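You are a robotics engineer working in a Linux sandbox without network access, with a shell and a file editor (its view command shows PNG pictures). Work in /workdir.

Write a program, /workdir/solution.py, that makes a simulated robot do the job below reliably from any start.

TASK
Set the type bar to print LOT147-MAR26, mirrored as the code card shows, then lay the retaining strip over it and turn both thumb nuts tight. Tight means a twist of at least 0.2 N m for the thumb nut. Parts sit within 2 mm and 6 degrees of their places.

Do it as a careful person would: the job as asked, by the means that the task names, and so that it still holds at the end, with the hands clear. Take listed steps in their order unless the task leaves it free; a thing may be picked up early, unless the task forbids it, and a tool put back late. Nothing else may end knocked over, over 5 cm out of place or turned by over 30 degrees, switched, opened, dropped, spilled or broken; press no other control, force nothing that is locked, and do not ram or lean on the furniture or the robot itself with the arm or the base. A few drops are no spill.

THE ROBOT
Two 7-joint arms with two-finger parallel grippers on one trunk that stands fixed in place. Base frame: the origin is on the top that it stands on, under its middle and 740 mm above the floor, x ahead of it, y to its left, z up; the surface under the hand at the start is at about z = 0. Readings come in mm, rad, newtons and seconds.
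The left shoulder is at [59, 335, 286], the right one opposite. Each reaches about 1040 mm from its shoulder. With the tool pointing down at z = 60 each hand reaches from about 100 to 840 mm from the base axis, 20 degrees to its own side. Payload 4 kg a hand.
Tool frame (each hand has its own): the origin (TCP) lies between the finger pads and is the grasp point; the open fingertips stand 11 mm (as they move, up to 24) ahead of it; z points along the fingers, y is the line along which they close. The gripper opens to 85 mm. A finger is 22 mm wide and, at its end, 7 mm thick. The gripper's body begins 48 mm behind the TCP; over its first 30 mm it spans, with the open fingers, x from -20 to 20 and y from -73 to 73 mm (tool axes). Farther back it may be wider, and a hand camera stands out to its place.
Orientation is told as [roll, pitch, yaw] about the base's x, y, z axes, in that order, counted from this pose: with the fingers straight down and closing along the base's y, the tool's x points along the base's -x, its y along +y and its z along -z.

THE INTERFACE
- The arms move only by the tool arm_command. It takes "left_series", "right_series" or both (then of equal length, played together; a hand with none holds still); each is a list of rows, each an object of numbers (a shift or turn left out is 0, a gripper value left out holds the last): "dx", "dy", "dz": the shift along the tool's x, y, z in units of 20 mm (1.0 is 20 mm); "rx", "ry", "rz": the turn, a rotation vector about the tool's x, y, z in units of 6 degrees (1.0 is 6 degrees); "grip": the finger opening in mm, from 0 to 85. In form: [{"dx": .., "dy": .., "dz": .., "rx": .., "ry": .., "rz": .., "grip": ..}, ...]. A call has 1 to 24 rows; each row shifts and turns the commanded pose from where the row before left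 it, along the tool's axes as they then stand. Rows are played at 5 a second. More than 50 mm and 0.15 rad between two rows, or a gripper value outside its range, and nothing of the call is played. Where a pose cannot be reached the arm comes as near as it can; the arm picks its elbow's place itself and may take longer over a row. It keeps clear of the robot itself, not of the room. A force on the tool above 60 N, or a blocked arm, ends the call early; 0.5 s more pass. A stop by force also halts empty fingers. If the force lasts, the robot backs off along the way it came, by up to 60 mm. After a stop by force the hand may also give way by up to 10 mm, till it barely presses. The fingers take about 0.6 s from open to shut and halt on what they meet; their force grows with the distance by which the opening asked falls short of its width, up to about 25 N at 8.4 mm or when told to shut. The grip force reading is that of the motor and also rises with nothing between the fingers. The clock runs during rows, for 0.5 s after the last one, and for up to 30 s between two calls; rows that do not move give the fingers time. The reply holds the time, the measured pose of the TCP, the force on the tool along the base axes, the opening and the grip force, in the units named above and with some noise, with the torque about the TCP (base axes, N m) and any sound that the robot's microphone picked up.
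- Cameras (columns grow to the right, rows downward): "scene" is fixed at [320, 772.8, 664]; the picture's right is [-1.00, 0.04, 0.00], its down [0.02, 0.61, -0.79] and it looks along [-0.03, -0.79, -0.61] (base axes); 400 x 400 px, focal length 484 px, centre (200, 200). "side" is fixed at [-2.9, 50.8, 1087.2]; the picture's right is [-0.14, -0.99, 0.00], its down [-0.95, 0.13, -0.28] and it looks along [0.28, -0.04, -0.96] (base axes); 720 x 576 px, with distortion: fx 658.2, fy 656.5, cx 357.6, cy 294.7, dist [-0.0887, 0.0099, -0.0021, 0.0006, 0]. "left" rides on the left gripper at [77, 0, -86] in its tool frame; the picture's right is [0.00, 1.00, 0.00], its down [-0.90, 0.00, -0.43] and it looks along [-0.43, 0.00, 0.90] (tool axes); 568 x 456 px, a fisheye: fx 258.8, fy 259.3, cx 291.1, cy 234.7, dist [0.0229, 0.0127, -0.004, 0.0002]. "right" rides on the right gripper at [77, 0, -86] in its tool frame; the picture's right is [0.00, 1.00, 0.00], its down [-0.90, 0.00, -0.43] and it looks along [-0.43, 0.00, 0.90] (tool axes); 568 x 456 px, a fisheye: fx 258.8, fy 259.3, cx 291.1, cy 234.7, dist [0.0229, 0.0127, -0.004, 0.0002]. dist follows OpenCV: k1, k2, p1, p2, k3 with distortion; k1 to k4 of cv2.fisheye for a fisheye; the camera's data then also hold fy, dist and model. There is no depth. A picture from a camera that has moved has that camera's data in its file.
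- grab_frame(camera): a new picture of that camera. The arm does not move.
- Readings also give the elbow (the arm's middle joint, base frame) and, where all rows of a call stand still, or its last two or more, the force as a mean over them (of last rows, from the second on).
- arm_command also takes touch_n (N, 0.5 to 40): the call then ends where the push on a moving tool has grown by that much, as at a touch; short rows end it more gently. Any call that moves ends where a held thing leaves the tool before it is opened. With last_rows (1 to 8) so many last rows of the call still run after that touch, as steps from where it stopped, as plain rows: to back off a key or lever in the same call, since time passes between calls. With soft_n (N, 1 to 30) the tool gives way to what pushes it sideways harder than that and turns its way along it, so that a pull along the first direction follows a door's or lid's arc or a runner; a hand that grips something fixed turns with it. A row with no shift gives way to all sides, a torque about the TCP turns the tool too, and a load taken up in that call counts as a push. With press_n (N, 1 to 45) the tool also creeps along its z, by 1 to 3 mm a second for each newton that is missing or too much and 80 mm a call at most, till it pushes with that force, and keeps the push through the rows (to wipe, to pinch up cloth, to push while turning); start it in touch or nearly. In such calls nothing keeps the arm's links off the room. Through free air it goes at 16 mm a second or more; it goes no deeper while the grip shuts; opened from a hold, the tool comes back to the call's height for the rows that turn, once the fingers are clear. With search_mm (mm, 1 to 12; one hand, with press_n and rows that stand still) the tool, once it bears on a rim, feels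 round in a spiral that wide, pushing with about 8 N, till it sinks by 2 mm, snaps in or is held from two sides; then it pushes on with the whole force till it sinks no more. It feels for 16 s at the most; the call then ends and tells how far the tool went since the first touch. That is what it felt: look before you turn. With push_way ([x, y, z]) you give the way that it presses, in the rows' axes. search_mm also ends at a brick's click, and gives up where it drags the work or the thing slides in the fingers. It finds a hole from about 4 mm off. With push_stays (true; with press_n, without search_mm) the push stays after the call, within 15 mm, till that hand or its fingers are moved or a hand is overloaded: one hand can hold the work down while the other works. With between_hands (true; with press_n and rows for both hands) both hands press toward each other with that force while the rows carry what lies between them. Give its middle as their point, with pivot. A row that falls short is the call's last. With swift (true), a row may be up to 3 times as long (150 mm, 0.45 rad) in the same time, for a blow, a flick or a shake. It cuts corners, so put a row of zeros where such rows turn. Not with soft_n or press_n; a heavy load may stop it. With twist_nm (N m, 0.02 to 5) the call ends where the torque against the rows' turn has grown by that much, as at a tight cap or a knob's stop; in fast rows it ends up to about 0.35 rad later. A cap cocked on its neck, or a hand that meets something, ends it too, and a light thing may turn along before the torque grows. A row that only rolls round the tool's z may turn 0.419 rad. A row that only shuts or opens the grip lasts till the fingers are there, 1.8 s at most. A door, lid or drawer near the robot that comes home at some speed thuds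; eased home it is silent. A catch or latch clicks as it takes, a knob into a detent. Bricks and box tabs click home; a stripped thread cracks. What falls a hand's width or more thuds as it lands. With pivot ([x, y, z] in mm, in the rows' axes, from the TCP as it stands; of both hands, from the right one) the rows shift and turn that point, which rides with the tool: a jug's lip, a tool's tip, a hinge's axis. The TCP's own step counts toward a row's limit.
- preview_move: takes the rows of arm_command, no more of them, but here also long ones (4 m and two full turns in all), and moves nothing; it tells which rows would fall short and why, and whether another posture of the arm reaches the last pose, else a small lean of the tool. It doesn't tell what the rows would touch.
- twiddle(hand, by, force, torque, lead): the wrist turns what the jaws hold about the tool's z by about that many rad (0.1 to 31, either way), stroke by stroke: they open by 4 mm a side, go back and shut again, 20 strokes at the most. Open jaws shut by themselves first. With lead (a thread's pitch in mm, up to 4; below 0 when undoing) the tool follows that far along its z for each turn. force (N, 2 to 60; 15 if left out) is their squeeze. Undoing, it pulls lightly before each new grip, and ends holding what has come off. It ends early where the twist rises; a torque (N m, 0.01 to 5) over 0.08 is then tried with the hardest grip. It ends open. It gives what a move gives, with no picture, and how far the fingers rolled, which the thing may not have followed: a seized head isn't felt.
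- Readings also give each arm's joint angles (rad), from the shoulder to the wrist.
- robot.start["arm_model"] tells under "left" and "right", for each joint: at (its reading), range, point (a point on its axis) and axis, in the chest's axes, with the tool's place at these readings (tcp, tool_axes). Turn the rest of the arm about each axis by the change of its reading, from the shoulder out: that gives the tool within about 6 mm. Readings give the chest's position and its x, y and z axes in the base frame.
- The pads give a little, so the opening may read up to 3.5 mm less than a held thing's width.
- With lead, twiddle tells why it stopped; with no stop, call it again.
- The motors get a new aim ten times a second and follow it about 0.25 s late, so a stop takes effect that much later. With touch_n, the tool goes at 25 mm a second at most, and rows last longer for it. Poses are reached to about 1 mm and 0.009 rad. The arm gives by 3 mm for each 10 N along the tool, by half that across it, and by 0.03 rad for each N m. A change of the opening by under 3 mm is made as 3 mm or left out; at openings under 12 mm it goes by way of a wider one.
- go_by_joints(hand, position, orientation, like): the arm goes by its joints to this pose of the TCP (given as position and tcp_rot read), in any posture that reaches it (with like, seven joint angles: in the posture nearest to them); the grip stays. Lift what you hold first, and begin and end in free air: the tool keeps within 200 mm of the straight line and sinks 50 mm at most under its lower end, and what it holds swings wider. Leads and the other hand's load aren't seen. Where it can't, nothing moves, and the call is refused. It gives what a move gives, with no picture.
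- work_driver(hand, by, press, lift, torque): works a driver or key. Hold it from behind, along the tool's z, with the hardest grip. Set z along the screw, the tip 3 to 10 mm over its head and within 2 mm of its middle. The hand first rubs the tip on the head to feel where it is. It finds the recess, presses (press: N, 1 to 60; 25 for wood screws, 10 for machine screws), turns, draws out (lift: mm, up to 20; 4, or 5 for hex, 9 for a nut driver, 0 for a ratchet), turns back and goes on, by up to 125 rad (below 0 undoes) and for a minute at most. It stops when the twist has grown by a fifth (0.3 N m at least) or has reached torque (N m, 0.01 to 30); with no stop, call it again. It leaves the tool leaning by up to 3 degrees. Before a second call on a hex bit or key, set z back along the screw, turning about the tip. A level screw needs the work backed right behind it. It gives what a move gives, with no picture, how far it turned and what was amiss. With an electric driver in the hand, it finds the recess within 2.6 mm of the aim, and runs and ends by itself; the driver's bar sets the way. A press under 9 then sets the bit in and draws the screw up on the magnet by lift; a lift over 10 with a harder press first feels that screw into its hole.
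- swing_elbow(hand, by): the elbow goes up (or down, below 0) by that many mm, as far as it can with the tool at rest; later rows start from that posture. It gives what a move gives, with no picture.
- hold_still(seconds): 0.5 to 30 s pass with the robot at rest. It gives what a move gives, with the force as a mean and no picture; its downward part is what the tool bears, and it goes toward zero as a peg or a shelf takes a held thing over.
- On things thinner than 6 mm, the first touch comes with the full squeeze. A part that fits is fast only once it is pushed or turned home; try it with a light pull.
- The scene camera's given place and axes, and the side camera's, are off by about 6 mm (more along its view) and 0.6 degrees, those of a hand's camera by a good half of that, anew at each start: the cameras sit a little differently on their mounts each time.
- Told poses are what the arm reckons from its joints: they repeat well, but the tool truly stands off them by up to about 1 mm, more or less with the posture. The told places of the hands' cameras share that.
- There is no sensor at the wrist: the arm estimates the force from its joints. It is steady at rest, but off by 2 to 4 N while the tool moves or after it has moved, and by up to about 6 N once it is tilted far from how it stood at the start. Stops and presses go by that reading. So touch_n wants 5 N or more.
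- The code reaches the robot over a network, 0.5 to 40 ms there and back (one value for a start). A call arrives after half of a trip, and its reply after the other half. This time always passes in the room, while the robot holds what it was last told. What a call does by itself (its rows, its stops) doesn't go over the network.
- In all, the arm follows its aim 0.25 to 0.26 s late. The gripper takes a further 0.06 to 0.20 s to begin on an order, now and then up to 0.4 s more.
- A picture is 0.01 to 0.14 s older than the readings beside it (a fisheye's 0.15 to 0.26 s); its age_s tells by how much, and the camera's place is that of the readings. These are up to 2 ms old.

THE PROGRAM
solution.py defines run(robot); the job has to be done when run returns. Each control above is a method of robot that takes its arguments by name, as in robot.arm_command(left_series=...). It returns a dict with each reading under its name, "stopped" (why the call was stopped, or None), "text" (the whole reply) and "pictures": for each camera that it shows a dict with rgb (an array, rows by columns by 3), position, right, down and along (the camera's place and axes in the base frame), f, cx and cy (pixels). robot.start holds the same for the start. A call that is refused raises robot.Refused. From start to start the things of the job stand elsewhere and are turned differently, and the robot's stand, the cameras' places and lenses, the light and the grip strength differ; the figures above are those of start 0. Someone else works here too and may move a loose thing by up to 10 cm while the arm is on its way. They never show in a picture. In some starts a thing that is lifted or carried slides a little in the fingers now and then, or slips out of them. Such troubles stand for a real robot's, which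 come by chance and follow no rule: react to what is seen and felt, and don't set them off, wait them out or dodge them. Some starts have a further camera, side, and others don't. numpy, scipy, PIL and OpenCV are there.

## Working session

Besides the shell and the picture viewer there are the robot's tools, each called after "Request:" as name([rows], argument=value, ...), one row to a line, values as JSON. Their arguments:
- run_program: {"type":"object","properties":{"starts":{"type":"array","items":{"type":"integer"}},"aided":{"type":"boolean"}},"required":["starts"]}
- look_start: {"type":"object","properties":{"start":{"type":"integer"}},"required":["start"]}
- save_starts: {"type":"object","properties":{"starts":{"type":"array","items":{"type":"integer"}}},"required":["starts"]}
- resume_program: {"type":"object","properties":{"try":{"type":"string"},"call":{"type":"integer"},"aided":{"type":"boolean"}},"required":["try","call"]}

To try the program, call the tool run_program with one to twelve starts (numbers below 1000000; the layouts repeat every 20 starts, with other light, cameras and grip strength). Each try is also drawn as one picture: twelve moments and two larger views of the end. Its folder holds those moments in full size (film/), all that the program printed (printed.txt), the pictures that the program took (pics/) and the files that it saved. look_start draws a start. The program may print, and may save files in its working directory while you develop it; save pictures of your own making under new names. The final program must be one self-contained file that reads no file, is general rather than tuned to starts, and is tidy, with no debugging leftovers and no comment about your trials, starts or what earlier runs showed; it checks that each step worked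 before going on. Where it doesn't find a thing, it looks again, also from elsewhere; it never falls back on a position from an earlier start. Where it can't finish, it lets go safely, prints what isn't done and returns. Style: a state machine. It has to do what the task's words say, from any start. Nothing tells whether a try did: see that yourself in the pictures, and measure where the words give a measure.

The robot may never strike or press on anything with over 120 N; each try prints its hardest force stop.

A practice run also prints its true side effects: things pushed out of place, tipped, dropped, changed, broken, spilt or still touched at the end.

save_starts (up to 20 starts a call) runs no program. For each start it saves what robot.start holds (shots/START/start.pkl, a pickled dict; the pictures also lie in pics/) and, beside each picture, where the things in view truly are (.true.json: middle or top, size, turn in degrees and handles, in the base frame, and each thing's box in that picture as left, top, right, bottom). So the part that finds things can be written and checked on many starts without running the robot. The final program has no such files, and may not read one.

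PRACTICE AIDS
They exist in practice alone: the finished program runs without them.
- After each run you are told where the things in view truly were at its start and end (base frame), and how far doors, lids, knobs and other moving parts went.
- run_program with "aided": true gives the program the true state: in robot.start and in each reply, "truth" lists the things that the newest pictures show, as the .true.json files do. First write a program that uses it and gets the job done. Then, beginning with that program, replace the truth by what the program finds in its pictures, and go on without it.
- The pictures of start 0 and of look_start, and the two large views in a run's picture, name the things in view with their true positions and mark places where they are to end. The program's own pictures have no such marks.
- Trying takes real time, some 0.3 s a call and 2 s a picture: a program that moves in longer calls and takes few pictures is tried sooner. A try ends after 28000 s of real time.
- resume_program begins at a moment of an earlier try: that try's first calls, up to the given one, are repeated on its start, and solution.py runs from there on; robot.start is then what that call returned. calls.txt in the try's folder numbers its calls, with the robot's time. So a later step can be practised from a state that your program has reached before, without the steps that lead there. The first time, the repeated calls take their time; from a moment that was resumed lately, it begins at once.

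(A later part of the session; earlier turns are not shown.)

View /workdir/v/barcol.png

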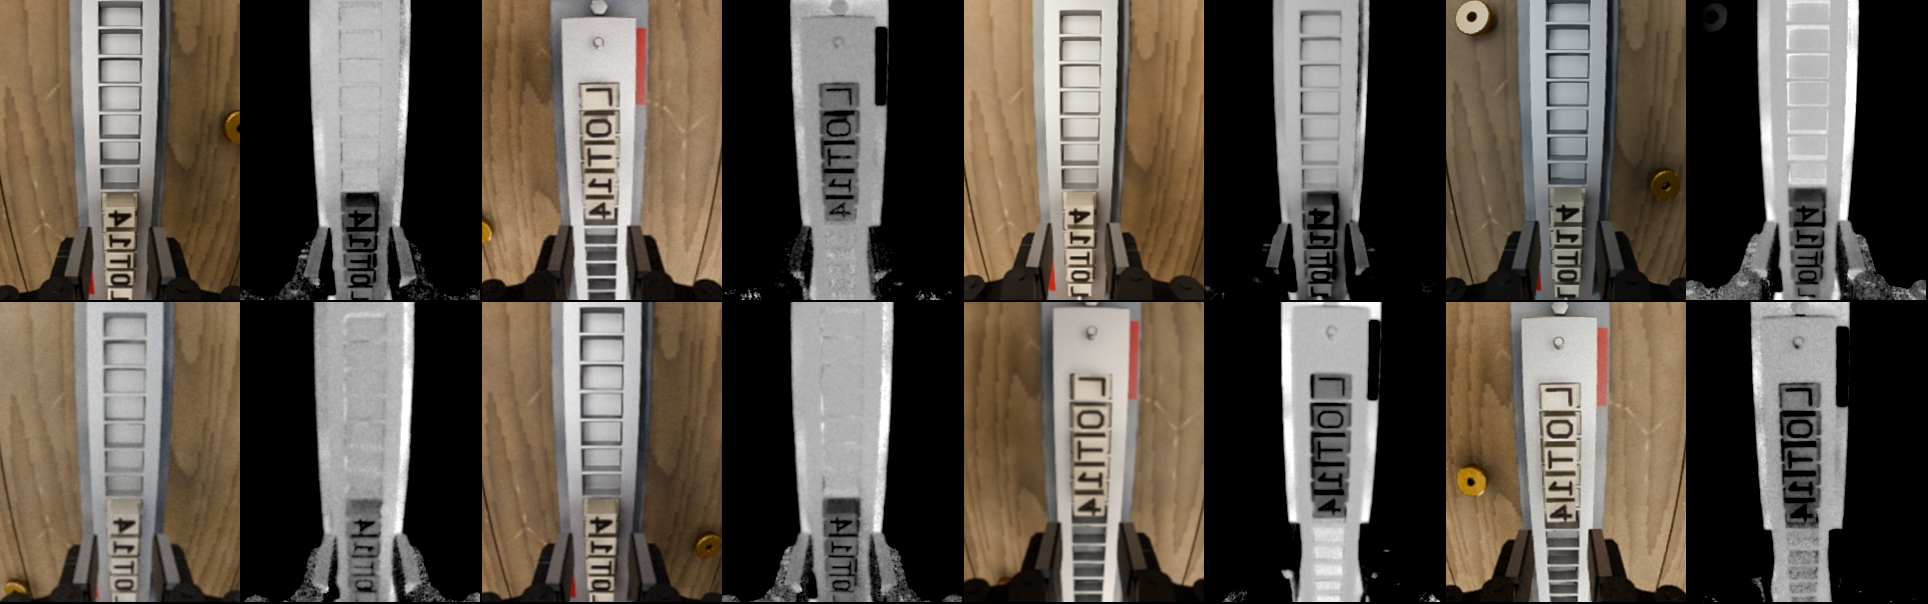

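```bash
cd /workdir; wc -l src/*; cat mk.sh; cat src/a_head.py src/c_arm.py
```

```text
  182 src/a_head.py
  438 src/b_vision.py
  200 src/c_arm.py
  326 src/d_parts.py
  184 src/e_scene.py
  162 src/f_plan.py
  385 src/g_job.py
 1877 total
#!/bin/bash
cd /workdir
if [ "$1" = final ]; then cat src/[a-y]_*.py > solution.py; else cat src/[a-y]_*.py dev/hook.py $1 > solution.py; fi
mkdir -p /tmp/chk; cd /tmp/chk; PYTHONDONTWRITEBYTECODE=1 PYTHONPATH=$PYTHONPATH:/workdir python -c "import solution" && wc -l /workdir/solution.py; date
"""Sets LOT147-MAR26 in the type bar, lays the retaining strip over it and tightens both thumb nuts.

Everything is found with the two hand cameras, whose mounts are calibrated on the empty bar.
Lengths are in mm and angles in degrees, in the base frame unless a name says otherwise.
"""
import itertools
import math
from contextlib import suppress
from dataclasses import dataclass, replace
from functools import lru_cache, partial

import cv2
import numpy as np
from scipy import ndimage
from scipy.cluster.hierarchy import fclusterdata
from scipy.optimize import least_squares
from scipy.spatial.transform import Rotation

CODE = "LOT147-MAR26"

# The bar's x axis runs from its last pocket to its first one, at the robot's right; slugs and strip lie alike.
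BAR_SIZE, BAR_TOP, PLATE_SIZE, PLATE_TOP = (283.6, 44.2), 34.0, (330.0, 66.0), 12.0
POCKET_SIZE, POCKET_PITCH, POCKET_FLOOR = (15.3, 25.2), 17.0, 22.0
STUD_X, STUD_TOP = 123.5, 50.0
SLUG_THICK, SLUG_HEAD, SLUG_FOOT, SLUG_LEDGE, SLUG_HIGH, GLYPH_Z = 14.0, 18.0, 24.0, 12.0, 34.0, 33.2
TRAY_SIZE, TRAY_RIM, TRAY_FLOOR, TRAY_TOP = (190.0, 125.0), 6.0, 4.0, 10.0
STRIP_SIZE, STRIP_THICK, WINDOW_SIZE, REST_SIZE, REST_TOP = (282.0, 42.0), 8.0, (205.8, 19.5), (172.0, 60.0), 12.0
NUT_WIDE, NUT_HIGH, NUT_BORE, NUT_COLLAR, THREAD_PITCH = 26.0, 12.0, 6.0, (13.0, 3.0), 1.0
CARD_HIGH, CARD_LEAN = 265.0, 0.36

# The strokes of each sign as it prints, on a grid of 4 by 6 units of 2 mm.
FONT = {
    "L": [[(0, 6), (0, 0), (4, 0)]],
    "O": [[(1, 0), (0, 1), (0, 5), (1, 6), (3, 6), (4, 5), (4, 1), (3, 0), (1, 0)]],
    "T": [[(0, 6), (4, 6)], [(2, 6), (2, 0)]],
    "M": [[(0, 0), (0, 6), (2, 2.6), (4, 6), (4, 0)]],
    "A": [[(0, 0), (2, 6), (4, 0)], [(0.7, 2), (3.3, 2)]],
    "R": [[(0, 0), (0, 6), (3, 6), (4, 5), (4, 4), (3, 3), (0, 3)], [(2, 3), (4, 0)]],
    "F": [[(4, 6), (0, 6), (0, 0)], [(0, 3), (3, 3)]],
    "-": [[(0, 3), (4, 3)]],
    "1": [[(0.5, 4.5), (2, 6), (2, 0)], [(0.3, 0), (3.7, 0)]],
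    "2": [[(0, 5), (1, 6), (3, 6), (4, 5), (4, 4), (0, 0), (4, 0)]],
    "3": [[(0, 6), (4, 6), (2, 3.5), (3, 3.5), (4, 2.5), (4, 1), (3, 0), (0, 0)]],
    "4": [[(3, 0), (3, 6), (0, 2), (4, 2)]],
    "5": [[(4, 6), (0, 6), (0, 3.5), (3, 3.5), (4, 2.5), (4, 1), (3, 0), (0, 0)]],
    "6": [[(3.5, 6), (1.5, 6), (0, 4), (0, 1), (1, 0), (3, 0), (4, 1), (4, 2.5), (3, 3.5), (0, 3.5)]],
    "7": [[(0, 6), (4, 6), (1.5, 0)]],
}
SYMMETRIC = "O-"


# ---------------------------------------------------------------- geometry

UP = np.array([0.0, 0.0, 1.0])
TOOL_DOWN = np.diag([-1.0, 1.0, -1.0])
CAMERA_AT = np.array([77.0, 0.0, -86.0])


def about_y(angle):
    c, s = math.cos(math.radians(angle)), math.sin(math.radians(angle))
    return np.array([[c, 0, s], [0, 1, 0], [-s, 0, c]])


def about_z(angle):
    c, s = math.cos(math.radians(angle)), math.sin(math.radians(angle))
    return np.array([[c, -s, 0], [s, c, 0], [0, 0, 1]])


def wrapped(angle, period=360.0):
    return (angle + period / 2) % period - period / 2


def apart(a, b):
    """The level distance of two points."""
    return math.hypot(a[0] - b[0], a[1] - b[1])


@dataclass(frozen=True, eq=False)
class Place:
    """Where a thing stands: the middle of its underside and its turn about the vertical."""
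    p: np.ndarray
    yaw: float = 0.0
    is_flat: bool = True

    def point(self, local):
        return self.p + np.asarray(local, float) @ about_z(self.yaw).T

    def local(self, point):
        return (np.asarray(point, float) - self.p) @ about_z(self.yaw)

    def shifted(self, x=0.0, y=0.0, z=0.0):
        return Place(self.point([x, y, z]), self.yaw)


@dataclass(frozen=True, eq=False)
class Pose:
    """A pose of the tool: pointing down, turned by yaw, then tilted about its closing line (camera up)."""
    p: np.ndarray
    yaw: float
    tilt: float = 0.0

    @property
    def axes(self):
        return about_z(self.yaw) @ TOOL_DOWN @ about_y(self.tilt)

    def raised(self, by):
        return replace(self, p=self.p + by * UP)

    def at_least(self, height):
        return self.raised(max(0.0, height - self.p[2]))

    def toward(self, other, part):
        return Pose(self.p + part * (other.p - self.p), self.yaw + part * (other.yaw - self.yaw),
                    self.tilt + part * (other.tilt - self.tilt))


def line(start, end, step=45.0, turn=8.0):
    """Poses from start (left out) to end, in steps of at most that shift and turn."""
    count = max(1, math.ceil(np.linalg.norm(end.p - start.p) / step),
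                math.ceil(math.hypot(end.yaw - start.yaw, end.tilt - start.tilt) / turn))
    return [start.toward(end, (i + 1) / count) for i in range(count)]


def grid(half_x, half_y, step):
    """Points of a level grid about the origin, x by y by 3."""
    nx, ny = round(half_x / step), round(half_y / step)
    x, y = np.meshgrid(np.arange(-nx, nx + 1) * step, np.arange(-ny, ny + 1) * step, indexing="ij")
    return np.dstack([x, y, np.zeros_like(x)]).astype(float)


def outline(size, pieces=(1, 1), centre=0.0):
    """The edges of a level rectangle, anticlockwise and cut into pieces, as pairs of points."""
    corners = np.array([(-1, -1, 0), (1, -1, 0), (1, 1, 0), (-1, 1, 0)]) * [size[0] / 2, size[1] / 2, 0]
    corners += [centre, 0, 0]
    edges = []
    for i in range(4):
        marks = np.linspace(corners[i], corners[(i + 1) % 4], pieces[i % 2] + 1)
        edges += zip(marks[:-1], marks[1:])
    return np.array(edges)


def block(size, bottom, top):
    """The corners of an upright box."""
    return np.concatenate([outline(size)[:, 0] + height * UP for height in (bottom, top)])


def drum(wide, bottom, top):
    """Points round the two ends of an upright cylinder."""
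    return np.array([about_z(turn) @ [wide / 2, 0.0, height] for turn in range(0, 360, 18) for height in (bottom, top)])


def along(edges, count=10):
    part = np.linspace(0.1, 0.9, count)[None, :, None]
    return edges[:, :1] * (1 - part) + edges[:, 1:] * part


def box_gap(points, place, size):
    """The level distance of points from a rectangle, below 0 inside it."""
    over = np.abs(place.local(points)[..., :2]) - np.asarray(size) / 2
    return np.linalg.norm(np.maximum(over, 0), axis=-1) + np.minimum(over.max(axis=-1), 0)


def pocket_x(index):
    return ((len(CODE) - 1) / 2 - index) * POCKET_PITCH


def tip_ahead(opening):
    """How far the fingertips stand ahead of the TCP."""
    return float(np.interp(opening, [0, 18, 26, 42, 60, 85], [24.0, 24.4, 24.1, 22.6, 19.2, 11.0]))


@lru_cache(maxsize=None)
def hand_hull(opening):
    """Points on the outside of fingers, gripper, cameras and wrist, in the tool frame."""
    tip, half = tip_ahead(opening), opening / 2
    points = [(x, side * y, tip - back) for back, thick in ((0, 7.5), (9, 8), (18, 10), (28, 17), (40, 27))
              for x in (-11, -4, 4, 11) for side in (-1, 1) for y in (half, half + thick)]
    blocks = [((-20, 20), 70, (-48, -78)), ((70, 97), 15, (-76, -112)), ((82,), 48, (-130, -155)),
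              ((-58,), 18, (-80, -102, -125))]
    points += [(x, y, z) for xs, wide, zs in blocks for x in xs for y in np.linspace(-wide, wide, 3 + wide // 12) for z in zs]
    points += [(46 * math.cos(a), 46 * math.sin(a), z) for a in np.arange(8) * math.pi / 4 for z in (-95, -125, -190, -290)]
    return np.array(points, float)


# ---------------------------------------------------------------- arms

WRIST_BEHIND, NEAREST, FARTHEST, MOST_TWIST = 309.5, 253.0, 718.0, 178.0
UPPER_ARM, FOREARM, HIGHEST_ELBOW, WIDEST_ELBOW, MOST_BEND = 420.0, 315.0, (44.0, 418.0), 560.0, 105.0
STILL = {"dx": 0.0}


class Trouble(Exception):
    """A step that did not work."""


class Arm:
    """One arm with its hand camera. It keeps the commanded pose, from which the robot's rows count."""

    def __init__(self, name, robot):
        self.name, self.robot, self.eye = name, robot, Eye()
        model = robot.start["arm_model"][name]
        self.shoulder = np.array(robot.start["chest position"]) + [*model["point"][0][:2], model["point"][1][2]]
        self.side = math.copysign(1.0, self.shoulder[1])
        self.swing_sense, self.twist_sense = (math.copysign(1.0, model["axis"][joint][2]) for joint in (0, 6))
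        self.take_over(robot.start)
        self.opening = self.value("gripper_width")
        self.parking = self.wound(Pose(np.array([390.0, 520.0 * self.side, 330.0]), 180.0))
        self.bar, self.unreached = None, []

    def value(self, what):
        return self.reading[f"{self.name}_{what}"]

    def measured(self):
        axes = Rotation.from_euler("xyz", self.value("tcp_rot")).as_matrix() @ TOOL_DOWN
        return np.array(self.value("position"), float), axes

    def bearing(self, point):
        return math.degrees(math.atan2(point[1] - self.shoulder[1], point[0] - self.shoulder[0]))

    def wrist(self, pose):
        """The wrist's place, from the shoulder."""
        return pose.p - WRIST_BEHIND * pose.axes[:, 2] - self.shoulder

    def twist(self, pose):
        """About the last joint's angle: 0 with the camera facing away from the shoulder."""
        return pose.yaw - self.bearing(self.shoulder + self.wrist(pose)) - 180

    def wound(self, pose):
        """The same pose with the yaw that lies within the last joint's range."""
        twist = self.twist(pose)
        return replace(pose, yaw=pose.yaw + wrapped(twist) - twist)

    def stretch(self, pose):
        return np.linalg.norm(self.wrist(pose))

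    def elbow(self, pose):
        """The elbow's highest place, from the shoulder."""
        wrist, stretch = self.wrist(pose), self.stretch(pose)
        spread = np.clip((UPPER_ARM ** 2 + stretch ** 2 - FOREARM ** 2) / (2 * UPPER_ARM * stretch), -1, 1)
        rise = math.degrees(math.asin(wrist[2] / stretch) + math.acos(spread))
        return UPPER_ARM * (about_z(self.bearing(self.shoulder + wrist)) @ about_y(-rise))[:, 0]

    def bend(self, pose):
        """The angle between forearm and tool, with the elbow up."""
        return math.degrees(math.acos(np.clip((self.wrist(pose) - self.elbow(pose)) @ pose.axes[:, 2] / FOREARM, -1, 1)))

    def reaches(self, pose, slack=0.0):
        return (NEAREST - slack < self.stretch(pose) < FARTHEST + slack and abs(self.twist(pose)) < MOST_TWIST + 5 * slack
                and self.bend(pose) < MOST_BEND + slack)

    def has_failed_near(self, pose):
        return any(np.linalg.norm(pose.p - other.p) < 25 and abs(pose.yaw - other.yaw) < 25 for other in self.unreached)

    def eased(self, pose):
        """The pose, pushed away from the shoulder where the wrist is too near or the upper arm would stand upright."""
        wrist = self.wrist(pose)
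        out, least = math.hypot(*wrist[:2]), math.sqrt(max(0.0, (NEAREST + 5) ** 2 - wrist[2] ** 2))
        if wrist[2] > HIGHEST_ELBOW[1] - FOREARM:
            least = max(least, HIGHEST_ELBOW[0] + math.sqrt(FOREARM ** 2 - min(0.0, wrist[2] - HIGHEST_ELBOW[1]) ** 2))
        return replace(pose, p=pose.p + wrist * [1, 1, 0] * max(0.0, least / out - 1))

    def strain(self, pose):
        """0 in the middle of the arm's range, about 1 at each of its limits."""
        stretch = self.stretch(pose)
        return (max(0.0, 1 - min(stretch - NEAREST, FARTHEST - stretch) / 25) ** 2
                + max(0.0, (abs(self.twist(pose)) - 120) / 45) ** 2)

    def rows(self, poses):
        """The rows that lead through poses; a number among them sets the opening."""
        rows, p, axes = [], self.tcp, self.axes
        for pose in poses:
            if isinstance(pose, Pose):
                shift = (pose.p - p) @ axes / 20
                turn = Rotation.from_matrix(axes.T @ pose.axes).as_rotvec(degrees=True) / 6
                rows.append({key: round(float(v), 5) for key, v in zip(("dx", "dy", "dz", "rx", "ry", "rz"), [*shift, *turn])})
                p, axes = pose.p, pose.axes
            else:
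                rows.append({"grip": float(pose)})
        return rows

    def take_over(self, reading):
        """Accepts a reply after which the commanded pose is the measured one."""
        self.reading = reading
        self.tcp, self.axes = p, axes = self.measured()
        yaw = math.degrees(math.atan2(-axes[0, 1], axes[1, 1]))
        self.pose = self.wound(Pose(p, yaw, math.degrees(math.atan2(axes[2, 0], -axes[2, 2]))))
        last_joint = self.twist_sense * math.degrees(self.value("joint angles")[6])
        if not self.is_contorted and abs(self.twist(self.pose)) > 160 and abs(last_joint - self.twist(self.pose)) > 180:
            self.pose = replace(self.pose, yaw=self.pose.yaw + math.copysign(360.0, last_joint))

    def pose_reached(self):
        """The commanded pose, set right by the measured shift and turn."""
        p, axes = self.measured()
        turn = axes @ self.pose.axes.T
        return Pose(p, self.pose.yaw + math.degrees(math.atan2(turn[1, 0], turn[0, 0])), self.pose.tilt)

    def play(self, steps, opening=None, free=True, **guards):
        """Moves through poses and openings. Gives the reason where the robot stopped early, else None."""
        tilted = not guards and any(isinstance(step, Pose) and abs(step.tilt) > 20 for step in steps)
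        count = 3 if tilted else 24
        for first in range(0, len(steps), count):
            part = steps[first:first + count]
            rows = self.rows(part)
            if opening is not None and first == 0:
                rows[0]["grip"] = self.opening = float(opening)
            reading = self.robot.arm_command(**{f"{self.name}_series": rows}, **guards)
            self.opening = next((step for step in reversed(part) if not isinstance(step, Pose)), self.opening)
            if any("out of reach" in key for key in reading):
                self.take_over(reading)
                self.unreached.append(self.pose)
                raise Trouble(f"the {self.name} hand could not reach its aim")
            if reading["stopped"]:
                self.take_over(reading)
                return reading["stopped"]
            self.reading = reading
            self.pose = next((step for step in reversed(part) if isinstance(step, Pose)), self.pose)
            self.tcp, self.axes = self.pose.p, self.pose.axes
            if free and not guards:
                self.keep_elbow_up()
        if free:
            p, axes = self.measured()
            self.tcp = self.tcp + 0.3 * (p - self.tcp)
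            self.axes = self.axes @ Rotation.from_rotvec(0.3 * Rotation.from_matrix(self.axes.T @ axes).as_rotvec()).as_matrix()
        return None

    def keep_elbow_up(self):
        """Left to itself the elbow may sink and swing out wide."""
        off = self.value("elbow") - self.shoulder - self.elbow(self.pose)
        if off[2] < -40 and self.side * self.value("elbow")[1] > WIDEST_ELBOW:
            self.reading = self.robot.swing_elbow(hand=self.name, by=-float(off[2]))

    def move(self, steps, opening=None, free=True):
        stopped = self.play(steps, opening, free)
        if stopped:
            raise Trouble(f"the {self.name} hand was stopped: {stopped}")

    def go(self, pose, opening=None, step=45.0):
        """Straight to a pose, to rest there."""
        self.move(line(self.pose, pose, step) + [pose] * 2, opening)

    def lower(self, quick, slow=0.0, force=6.0):
        """Goes down by quick, then more gently by slow, till it touches. Tells whether it did."""
        start, turn = self.pose, self.pose.raised(-quick)
        steps = (line(start, turn, 5.0) if quick > 0 else []) + (line(turn, turn.raised(-slow), 2.0) if slow > 0 else [])
        stopped = self.play(steps, touch_n=force)
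        if stopped and "force on the tool changed" not in stopped:
            raise Trouble(f"the {self.name} hand was stopped: {stopped}")
        if stopped:
            self.pose = start.raised(self.tcp[2] - start.p[2])
            self.tcp, self.axes = self.pose.p, self.pose.axes
        return bool(stopped)

    def roll(self, by, torque):
        """Turns about the vertical by that angle, or till the twist has grown by that much. Tells whether it has."""
        return bool(self.play(line(self.pose, replace(self.pose, yaw=self.pose.yaw + by)), free=False, twist_nm=torque))

    def feel_in(self, force, width):
        """Presses straight down and feels round for the hole under what the hand holds."""
        way = [float(v) for v in -UP @ self.axes]
        self.take_over(self.robot.arm_command(**{f"{self.name}_series": [STILL] * 2}, press_n=force,
                                              search_mm=width, push_way=way))

    @property
    def is_contorted(self):
        """Whether shoulder or wrist is turned half round, which leaves the arm little room to swing."""
        joints = self.value("joint angles")
        return joints[1] < -0.08 or abs(joints[4]) > 2.0 or joints[5] < 0.0

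    def straighten(self):
        swing, twist = math.radians(self.bearing(self.pose.p)), math.radians(self.twist(self.pose))
        like = [self.swing_sense * swing, 0.2, 0.0, 1.7, 0.0, 1.25, self.twist_sense * twist]
        self.take_over(self.robot.go_by_joints(hand=self.name, position=self.value("position"),
                                               orientation=self.value("tcp_rot"), like=like))

    def grip(self, opening):
        """Opens or shuts the fingers and gives the width at which they stand."""
        self.move([opening], free=False)
        return self.value("gripper_width")

    def view(self, picture=None):
        picture = picture or self.robot.grab_frame(camera=self.name)["pictures"][self.name]
        return View(picture, self.eye, *self.measured(), self.value("gripper_width"))
```

```bash
cd /workdir; cat src/f_plan.py src/d_parts.py
```

```text
# ---------------------------------------------------------------- planning

TRAVEL_HEIGHTS, TRAVEL_GAP = (0.0, 90.0, 120.0, 160.0, 200.0, 250.0, 300.0, 350.0), 8.0
HOVER = POCKET_FLOOR + SLUG_HIGH + 10.0


@dataclass(frozen=True, eq=False)
class Plan:
    """A grasp and the place to which it brings the part: its own, or a spot from which it is taken anew."""
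    cost: float
    grasp: Grasp
    target: Place
    final: bool


def thinned(poses, step=36.0, turn=8.4):
    """As few of the poses as keep the steps between them within that shift and turn; the first is left out."""
    kept = [poses[0]]
    for pose, following in zip(poses[1:], poses[2:]):
        if (np.linalg.norm(following.p - kept[-1].p) > step
                or math.hypot(following.yaw - kept[-1].yaw, following.tilt - kept[-1].tilt) > turn):
            kept.append(pose)
    return kept[1:] + [poses[-1]]


class Planner:
    """Chooses routes, places to look from and grasps."""

    def __init__(self, scene):
        self.scene = scene

    def is_free(self, arm, pose, opening=60.0):
        return (arm.reaches(pose) and not arm.has_failed_near(pose)
                and self.scene.travel_gap(hull_points([pose], opening), arm) > TRAVEL_GAP)

    def route(self, arm, goal, opening, load=None):
        """Poses that lead up as far as needed, across and down to the goal."""
        for height in TRAVEL_HEIGHTS:
            start, end = arm.pose.at_least(height), goal.at_least(height)
            across = [start, *line(start, arm.eased(start), 9.0), *map(arm.eased, line(start, end, 9.0, 2.75)),
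                      *line(arm.eased(end), end, 9.0)]
            if (all(arm.reaches(pose, 4.0) for pose in across)
                    and self.scene.travel_gap(hull_points(across, opening, load), arm) > TRAVEL_GAP):
                up = line(arm.pose, start, 30.0) + [start] if start.p[2] > arm.pose.p[2] + 1 else []
                down = [end] + line(end, goal, 30.0) if end.p[2] > goal.p[2] + 1 else []
                return up + thinned(across) + down + [goal] * 2
        raise Trouble(f"the {arm.name} hand has no free way")

    def overlooks(self, arm, point, height, yaws):
        """Free poses with the camera about over a point, the best first."""
        for rise, behind, yaw, aside in itertools.product((0, 40, 90), (10, -30, 50, 90), yaws, (0, -60, 60)):
            shift = Pose(point, yaw).axes @ [behind - CAMERA_AT[0], aside, 0]
            pose = arm.wound(Pose((point + shift) * [1, 1, 0] + (height + rise) * UP, yaw))
            if self.is_free(arm, pose):
                yield pose

    def first_look(self, part, grasp):
        """A pose from which the camera looks down on the part; another one after each trouble with it."""
        yaws = grasp.pose.yaw + np.array([0.0, 90.0, -90.0])
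        poses = list(itertools.islice(self.overlooks(grasp.arm, part.place.p, part.look_height, yaws), 1 + part.troubles % 5))
        if not poses:
            raise Trouble(f"no hand can look at the {part.name}")
        return poses[-1]

    def second_look(self, part, arm, grasp, first):
        """A pose, over the grasp where that can be, from which the camera sees the part at another angle."""
        def slope(camera):
            ray = camera - part.place.p - part.high * UP
            return ray / ray[2]

        yaws = arm.pose.yaw + np.array([0.0, 90.0, -90.0])
        over = [] if grasp.pose.tilt or grasp.arm is not arm else [grasp.pose.at_least(height) for height in (75.0, 95.0, 120.0)]
        for pose in itertools.chain(over, self.overlooks(arm, part.place.p, 95.0, yaws)):
            if (self.is_free(arm, pose, grasp.width + part.finger_room)
                    and apart(slope(pose.p + pose.axes @ CAMERA_AT), slope(first.place)) > 0.3):
                return pose
        raise Trouble(f"no hand can look at the {part.name}")

    def pose_cost(self, part, grasp, pose, swing=0.0):
        """How awkward it is to come down to a pose and to turn there; infinite where it cannot be done."""
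        arm, opening = grasp.arm, grasp.width + part.finger_room
        poses = [pose] + [replace(pose, yaw=pose.yaw - turn) for turn in np.arange(swing, 0, -20)]
        if not all(arm.reaches(each) for each in poses) or not self.is_free(arm, pose.at_least(120.0), opening):
            return math.inf
        gap = self.scene.tall_gap(hull_points(poses, opening), arm)
        return max(arm.strain(each) for each in poses) + max(0.0, 1 - gap / 25) ** 2 if gap > 3 else math.inf

    def grasp_cost(self, part, grasp, present):
        arm, cost = grasp.arm, self.pose_cost(part, grasp, grasp.pose)
        failures = sum(apart(pose.p, grasp.pose.p) < 12 and abs(wrapped(pose.yaw - grasp.pose.yaw, 180)) < 20
                       for pose in self.scene.failed_grasps)
        if cost == math.inf or failures > 1:
            return math.inf
        gap = self.scene.low_gap(hull_points([grasp.pose], grasp.width + part.finger_room), part)
        cost += 3 * max(0.0, 1 - gap / 8) ** 2 + abs(grasp.pose.tilt) / 30 + 2 * failures if gap > 0.5 else math.inf
        return cost + (abs(grasp.pose.yaw - arm.pose.yaw) / 900 if arm is present else 0.3) - arm.side * part.place.p[1] / 1000

    def direct(self, part, present):
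        """The best plan that puts the part in its place at once, or None."""
        plans = []
        for grasp in (grasp for arm in self.scene.arms for grasp in part.grasps(arm)):
            cost = self.grasp_cost(part, grasp, present)
            for target in part.targets(grasp) if cost < math.inf else []:
                pose = grasp.pose_for(target)
                turning = abs(pose.yaw - grasp.pose.yaw) / 900
                plans.append(Plan(cost + turning + self.pose_cost(part, grasp, pose, part.swing), grasp, target, True))
        return min((plan for plan in plans if plan.cost < math.inf), key=lambda plan: plan.cost, default=None)

    def by_way_of_spot(self, part, present):
        """The best plan that brings the part to a free spot from which it can be put in its place, or None."""
        grasps = [(self.grasp_cost(part, grasp, present), grasp) for arm in self.scene.arms for grasp in part.other_grasps(arm)]
        best = sorted((pair for pair in grasps if pair[0] < math.inf), key=lambda pair: pair[0])[:8]
        return self.to_spot(part, [grasp for _, grasp in best], present) if best else None

    def to_spot(self, part, grasps, present):
        """A plan with one of these grasps for the nearest free spot at which the part is handy, or None."""
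        spots = self.scene.free_spots(part)
        for turns in ((0.0, 180.0, 90.0, -90.0), (15.0, 165.0, 30.0, 150.0)):
            for spot, turn in itertools.product(spots, turns):
                target = Place(spot, self.scene.bar.yaw + turn)
                for grasp in grasps if self.is_handy(part, target, present) else []:
                    pose = grasp.pose_for(target)
                    if (self.pose_cost(part, grasp, pose) < 0.5
                            and self.scene.low_gap(hull_points([pose], grasp.width + part.release_room), part) > 3):
                        return Plan(0.0, grasp, target, False)
        return None

    def can_stand_up(self, fallen, arm):
        if fallen.is_upright:
            return True
        grasp, following, turned = fallen.turning(arm)
        poses = [grasp.pose, *line(grasp.pose, turned.pose, turn=25.0)]
        return (all(self.pose_cost(fallen, grasp, pose) < 0.5 for pose in poses) and abs(arm.twist(grasp.pose)) < 135
                and self.scene.low_gap(hull_points([grasp.pose, turned.pose], grasp.width + fallen.finger_room), fallen) > 5
                and self.can_stand_up(following, arm))

    def turning_arm(self, fallen, present):
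        """An arm that can stand a fallen part up where it lies, or None."""
        return next((arm for arm in sorted(self.scene.arms, key=lambda arm: arm is not present) if self.can_stand_up(fallen, arm)), None)

    def is_handy(self, part, place, present):
        """Whether the part could be put in at once, or stood up, if it were at that place."""
        if isinstance(part, Fallen):
            return self.turning_arm(Fallen(part.posture, place), present) is not None
        actual, part.place = part.place, place
        plan = self.direct(part, present)
        part.place = actual
        return plan is not None

    def likely_grasp(self, part, present):
        """The grasp by which the looks at a part are chosen while its place is still rough."""
        plan = self.direct(part, present) or self.by_way_of_spot(part, present)
        nearer = max(self.scene.arms, key=lambda arm: arm.side * part.place.p[1])
        return plan.grasp if plan else part.grasp(nearer, 180.0 * (nearer.side > 0), 0.0, part.size[1])

    def plan(self, part, present):
        plan = self.direct(part, present) or self.by_way_of_spot(part, present)
        if plan is None:
            raise Trouble(f"no hand can take the {part.name}")
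        return plan


# ---------------------------------------------------------------- parts

@dataclass(frozen=True, eq=False)
class Grasp:
    """How an arm holds a part: with the tool at pose, the part stands at place."""
    arm: Arm
    pose: Pose
    place: Place
    width: float

    def pose_for(self, place):
        """The pose of the tool that brings the part to this place."""
        turn = wrapped(place.yaw - self.place.yaw)
        return self.arm.wound(Pose(place.p + about_z(turn) @ (self.pose.p - self.place.p), self.pose.yaw + turn, self.pose.tilt))

    def place_at(self, tcp, axes):
        """Where the part is with the tool there."""
        turn = axes @ self.pose.axes.T
        return Place(tcp + turn @ (self.place.p - self.pose.p), self.place.yaw + math.degrees(math.atan2(turn[1, 0], turn[0, 0])))


def triangulate(first, first_point, second, second_point):
    """The point on the second view's line of sight that lies nearest to the first view's."""
    slopes = [(point - view.place) / (point - view.place)[2] for view, point in ((first, first_point), (second, second_point))]
    parting, miss = slopes[1] - slopes[0], first.at_height(first_point, second_point[2]) - second_point
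    return second_point + slopes[1] * (miss @ parting) / (parting @ parting)


def level(height, levels):
    """A measured height, or the known level that it stands for."""
    nearest = min(levels, key=lambda known: abs(known - height))
    return nearest if abs(nearest - height) < 2.5 else max(height, 0.0)


class Part:
    """A loose thing of the job. Its place is None as long as it is not known."""
    name = ""
    size, high = (0.0, 0.0), 0.0
    tip_height, finger_room, grip_aside = 0.0, 16.0, 0.0
    look_height, seat_doubt, play = 100.0, 4.0, 1.3
    rim, seat, release_room, swing = 0.0, 0.0, 10.0, 0.0

    def __init__(self):
        self.place, self.done, self.troubles = None, False, 0

    def corners(self, place):
        rim = outline(self.size, (math.ceil(self.size[0] / 15), 2))[:, 0]
        return place.point(np.concatenate([rim, rim + self.high * UP]))

    def grasp(self, arm, turn, tilt, width):
        """The grasp with the tool turned against the part and tilted by these angles."""
        pose = Pose(np.zeros(3), self.place.yaw + turn, tilt)
        tip = self.tip_height + 11 * abs(math.sin(math.radians(tilt)))
        middle = self.place.point([0.0 if tilt or turn % 180 else self.grip_aside, 0.0, (tip + self.high) / 2])
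        reach = tip_ahead(width) + (self.high - tip) / 2 / pose.axes[2, 2]
        tcp = middle - reach * pose.axes[:, 2]
        return Grasp(arm, arm.wound(replace(pose, p=tcp)), self.place, width)

    def grasps(self, arm):
        """The grasps from which the part can be put in its place."""
        return [self.grasp(arm, turn, 0.0, self.size[1]) for turn in (0.0, 180.0)]

    def other_grasps(self, arm):
        """The grasps that only serve to bring the part to a better spot."""
        return []

    def targets(self, grasp):
        """The places in which the part is right, as the arm that holds it reckons them."""
        raise NotImplementedError

    def sight(self, view, scene):
        """Finds the part anywhere in a view. Tells whether it did."""
        raise NotImplementedError

    def measure(self, first, second):
        """The exact place from the view in which it was sighted and a closer one, or None."""
        raise NotImplementedError

    def find_near(self, view, place):
        """The exact place of the part where it is expected within a few millimetres, or None."""
        raise NotImplementedError

    def find_in_hand(self, view, place):
        """The same for the part in the fingers."""
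        raise NotImplementedError

    def sits_at(self, view, place):
        seen = self.find_near(view, place)
        return seen is not None and apart(seen.p, place.p) < 1.8 and abs(wrapped(seen.yaw - place.yaw)) < 6


class Slug(Part):
    size, high = (SLUG_THICK, SLUG_FOOT), SLUG_HIGH
    tip_height, grip_aside = SLUG_LEDGE + 3.5, -3.0
    rim, seat = BAR_TOP, POCKET_FLOOR

    def __init__(self, sign):
        super().__init__()
        self.sign, self.name = sign, f"slug {sign}"

    def grasps(self, arm):
        return [self.grasp(arm, turn, 0.0, SLUG_HEAD) for turn in (0.0, 180.0)]

    def other_grasps(self, arm):
        return [self.grasp(arm, turn, tilt, SLUG_THICK if turn % 180 else SLUG_HEAD)
                for turn in (0.0, 90.0, 180.0, 270.0) for tilt in (0.0, -15.0, 15.0, -30.0, 30.0)]

    def targets(self, grasp):
        return [grasp.arm.bar.shifted(pocket_x(CODE.index(self.sign)), 0.0, POCKET_FLOOR)]

    def stand_under(self, face, yaw):
        """The place of the slug with that face; a sign that reads alike both ways is taken as turned near yaw."""
        turn = yaw + wrapped(face.yaw - yaw, 180) if self.sign in SYMMETRIC else face.yaw
        return Place(face.p - GLYPH_Z * UP, turn)

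    def sight(self, view, scene):
        return self in scene.read_slugs(view, self.place.p + GLYPH_Z * UP)

    def measure(self, first, second):
        sighted, near = self.find_near(first, self.place), self.find_near(second, self.place, 7)
        if sighted is None or near is None:
            return None
        face = triangulate(first, sighted.p + GLYPH_Z * UP, second, near.p + GLYPH_Z * UP)
        height = level(face[2] - GLYPH_Z, (0.0, TRAY_FLOOR))
        return Place(second.at_height(face, height + GLYPH_Z) - GLYPH_Z * UP, near.yaw)

    def find_near(self, view, place, reach=4):
        match, _, face = read_face(view, place.p + GLYPH_Z * UP, reach, [self.sign], place.yaw + np.arange(-10, 11, 10))[0]
        return self.stand_under(face, place.yaw) if match > 0.76 else None

    def find_in_hand(self, view, place):
        """The fingers set the slug's turn and its place along their closing line."""
        seen = self.find_near(view, place)
        if seen is None or abs(wrapped(seen.yaw - place.yaw)) > 8:
            return None
        return Place(seen.p - (seen.p - view.tcp) @ view.tool[:, 1] * view.tool[:, 1], place.yaw)


class Strip(Part):
    name = "retaining strip"
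    size, high = STRIP_SIZE, STRIP_THICK
    tip_height = 2.0
    look_height, play = 220.0, 5.0
    rim, seat, release_room = POCKET_FLOOR + SLUG_HIGH, BAR_TOP, 14.0
    rail_y, rail_width = (STRIP_SIZE[1] + WINDOW_SIZE[1]) / 4, 12.0

    def grasps(self, arm):
        return super().grasps(arm) if self.place.is_flat else []

    def other_grasps(self, arm):
        """Across the whole strip, or across one of its rails with a finger in the window."""
        whole = super().grasps(arm)
        shifts = [self.place.point([0.0, side * self.rail_y, 0.0]) - self.place.p for side in (-1, 1)]
        rails = itertools.product((self.grasp(arm, turn, 0.0, self.rail_width) for turn in (0.0, 180.0)), shifts)
        return whole + [replace(grasp, pose=replace(grasp.pose, p=grasp.pose.p + shift)) for grasp, shift in rails]

    def targets(self, grasp):
        bar = grasp.arm.bar
        return [Place(bar.p + BAR_TOP * UP, bar.yaw + turn) for turn in (0.0, 180.0)]

    def sight(self, view, scene):
        rough = find_strip([view], grid(240, 300, 2.5) + self.place.p + STRIP_THICK * UP)
        if rough is None:
            return False
        self.place, _, share = fit_strip([view], rough, (6, 6, 8, 2, 8, 3), 20, np.arange(0.0, 61.0, 6.0))
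        return share > 0.5

    def measure(self, first, second):
        """A strip that leans is given the height of its lower edge."""
        found, (roll, pitch), share = fit_strip([first, second], self.place, (3, 3, 4, 2, 8, 3), 4)
        is_flat = abs(roll) < 8 and abs(pitch) < 2
        height = level(found.p[2] - (not is_flat) * STRIP_SIZE[1] / 2 * abs(math.sin(math.radians(roll))), (0.0, REST_TOP, BAR_TOP))
        return Place(np.r_[found.p[:2], height], found.yaw, is_flat) if share > 0.5 else None

    def find_near(self, view, place):
        frame = place.point(along(outline((2 * STUD_X - 20, 2 * self.rail_y), (8, 1))) + STRIP_THICK * UP)
        found, _, share = fit_strip([view], place, (3, 3, 0.1, 2, 0.1, 0.1), 8)
        return found if share > 0.4 and np.sum(view.sees(frame) & (view.at(view.tone, frame) < 1.6)) < 0.1 * view.sees(frame).sum() else None

    def sits_at(self, view, place):
        seen = self.find_near(view, place)
        return seen is not None and np.all(np.abs(place.local(seen.p)[:2]) < (3.0, 1.8)) and abs(wrapped(seen.yaw - place.yaw)) < 2

    def find_in_hand(self, view, place):
        found, slopes, share = fit_strip([view], place, (3, 3, 1, 2, 0.5, 2), 5)
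        if share > 0.5 and abs(slopes[1]) > 2:
            raise Trouble("the retaining strip hangs askew in the fingers")
        return Place(np.r_[found.p[:2], place.p[2]], found.yaw) if share > 0.5 else None


class Nut(Part):
    size, high = (NUT_WIDE, NUT_WIDE), NUT_HIGH
    tip_height, finger_room, seat_doubt, play = 2.5, 18.0, 1.0, 2.5
    rim, seat, release_room, swing = STUD_TOP, STUD_TOP - 2.0, 7.0, 70.0

    def __init__(self, end):
        super().__init__()
        self.end, self.name = end, "right thumb nut" if end > 0 else "left thumb nut"

    def grasps(self, arm):
        return [self.grasp(arm, turn, 0.0, NUT_WIDE) for turn in np.arange(0.0, 360.0, 30.0)]

    def other_grasps(self, arm):
        return [self.grasp(arm, turn, tilt, NUT_WIDE) for turn in np.arange(0.0, 360.0, 45.0) for tilt in (-15.0, 15.0, -30.0, 30.0)]

    def targets(self, grasp):
        bar = grasp.arm.bar
        first_stroke = bar.yaw + self.swing / 2 + grasp.place.yaw - grasp.pose.yaw
        return [Place(bar.point([self.end * STUD_X, 0.0, self.seat]), first_stroke + turn) for turn in (0.0, 180.0)]

    def sight(self, view, scene):
        top = self.place.p + NUT_HIGH * UP
        found = find_nuts([view], top, 120, 120, scene.is_table)
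        found = [point for score, point in found if score > max(0.45, 0.65 * found[0][0])]
        if found:
            self.place = Place(min(found, key=lambda point: apart(point, top)) - NUT_HIGH * UP, scene.bar.yaw)
        return bool(found)

    def measure(self, first, second):
        sighted, near = self.find_near(first, self.place), self.find_near(second, self.place, 4.0)
        if sighted is None or near is None:
            return None
        top = triangulate(first, sighted.p + NUT_HIGH * UP, second, near.p + NUT_HIGH * UP)
        height = level(top[2] - NUT_HIGH, (0.0, TRAY_FLOOR))
        return Place(first.at_height(sighted.p + NUT_HIGH * UP, height + NUT_HIGH) - NUT_HIGH * UP, near.yaw)

    def find_near(self, view, place, reach=3.0):
        top, darkness = find_bore(view, place.p + NUT_HIGH * UP, reach)
        return Place(top - NUT_HIGH * UP, place.yaw) if darkness > 0.2 else None

    def find_in_hand(self, view, place):
        return self.find_near(view, place, 5.0)

    def is_upside_down(self, views):
        return np.mean([unevenness(view, self.place.p + NUT_HIGH * UP) for view in views]) > 0.038

    def sits_at(self, view, place):
        """Whether brass hides the blue strip all round the stud."""
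        ring = np.concatenate([Place(place.p, turn).point([[6.0, 0.0, 9.0], [9.0, 0.0, 9.0]]) for turn in range(0, 360, 15)])
        return np.mean(view.at(view.tone, ring) < 0.6) > 0.85


@dataclass(frozen=True, eq=False)
class Posture:
    """A way to lie. The part's convex solids are spun about its axis and leaned over by the first of leans; the
    further leans lead back to upright, each with the fingers on that width and that far clear of the table."""
    kind: str
    upright: tuple
    spin: float
    leans: tuple
    width: float = 0.0
    clear: float = 0.0

    @property
    def leaned(self):
        return np.array(self.upright) @ (about_y(self.leans[0]) @ about_z(self.spin)).T

    @property
    def origin(self):
        """Where the upright part's own origin lies, from the middle of the underside."""
        low, high = self.leaned.min(axis=(0, 1)), self.leaned.max(axis=(0, 1))
        return -np.r_[(low + high)[:2] / 2, low[2]]

    @property
    def solids(self):
        return self.leaned + self.origin


SLUG_SOLIDS = (block((SLUG_THICK, SLUG_FOOT), 0.0, SLUG_LEDGE), block((SLUG_THICK, SLUG_HEAD), SLUG_LEDGE, SLUG_HIGH))
EDGE_LEAN = 90 + math.degrees(math.atan2((SLUG_FOOT - SLUG_HEAD) / 2, SLUG_HIGH - SLUG_LEDGE))
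SLUG_POSTURES = [Posture("slug", SLUG_SOLIDS, 0.0, (0.0,)),
                 Posture("slug", SLUG_SOLIDS, 0.0, (90.0, 0.0), SLUG_HEAD, SLUG_LEDGE + 1.5),
                 Posture("slug", SLUG_SOLIDS, 90.0, (EDGE_LEAN, 0.0), SLUG_THICK, 8.0),
                 Posture("slug", SLUG_SOLIDS, 90.0, (180.0, EDGE_LEAN, 0.0), SLUG_THICK, 8.0)]
NUT_SOLIDS = (drum(NUT_COLLAR[0], 0.0, NUT_COLLAR[1]), drum(NUT_WIDE, NUT_COLLAR[1], NUT_HIGH))
NUT_POSTURES = NUT_UPSIDE_DOWN, NUT_ON_EDGE = [Posture("thumb nut", NUT_SOLIDS, 0.0, leans, NUT_WIDE, 1.5)
                                               for leans in ((180.0, 90.0, 0.0), (90.0, 0.0))]
TURNING_TILT = 56.0


class Fallen(Part):
    """A slug or nut that has to be brought to a free spot and stood up there."""
    finger_room = 13.0

    def __init__(self, posture, place):
        super().__init__()
        self.posture, self.place, self.name = posture, place, f"fallen {posture.kind}"
        *self.size, self.high = np.ptp(posture.solids, axis=(0, 1))
        self.tip_height = 7.5 if posture.kind == "slug" else Nut.tip_height

    @classmethod
    def find(cls, views, colour, postures, point, floors):
        """The part of that colour which the views show near a point, in one of the postures, or None."""
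        shapes = [posture.solids for posture in postures]
        rough = max((fit_silhouette(views, colour, shapes, np.r_[point[:2], floor], range(0, 360, 15), 24)
                     for floor in floors), key=lambda fit: fit[0])
        match, index, place = fit_silhouette(views, colour, shapes, rough[2].p, range(0, 360, 5), 8)
        return cls(postures[index], place) if match > 0.4 else None

    @property
    def is_upright(self):
        return len(self.posture.leans) == 1

    def grasps(self, arm):
        return []

    def other_grasps(self, arm):
        turns = np.arange(0.0, 360.0, 45.0 if self.posture is NUT_UPSIDE_DOWN else 90.0)
        return [self.grasp(arm, turn, tilt, self.size[0 if turn % 180 else 1]) for turn in turns for tilt in (0.0, -15.0, 15.0)]

    def turning(self, arm):
        """The grasp for turning the part over, the part in its next posture and the same hold on that."""
        def tcp_height(tilt, clear):
            return clear + tip_ahead(now.width) * math.cos(math.radians(tilt)) + 11 * abs(math.sin(math.radians(tilt)))

        def hold(tcp, tilt):
            return Grasp(arm, arm.wound(Pose(self.place.point(tcp), self.place.yaw, tilt)), self.place, now.width)

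        now, then = self.posture, replace(self.posture, leans=self.posture.leans[1:])
        turn = then.leans[0] - now.leans[0]
        tcp, rotation = tcp_height(TURNING_TILT, 1.5) * UP, about_y(turn)
        missing = tcp_height(TURNING_TILT + turn, now.clear) - (rotation @ (tcp - now.origin) + then.origin)[2]
        tcp[0] = missing / rotation[2, 0]
        return hold(tcp, TURNING_TILT), Fallen(then, self.place), hold(rotation @ (tcp - now.origin) + then.origin, TURNING_TILT + turn)
```

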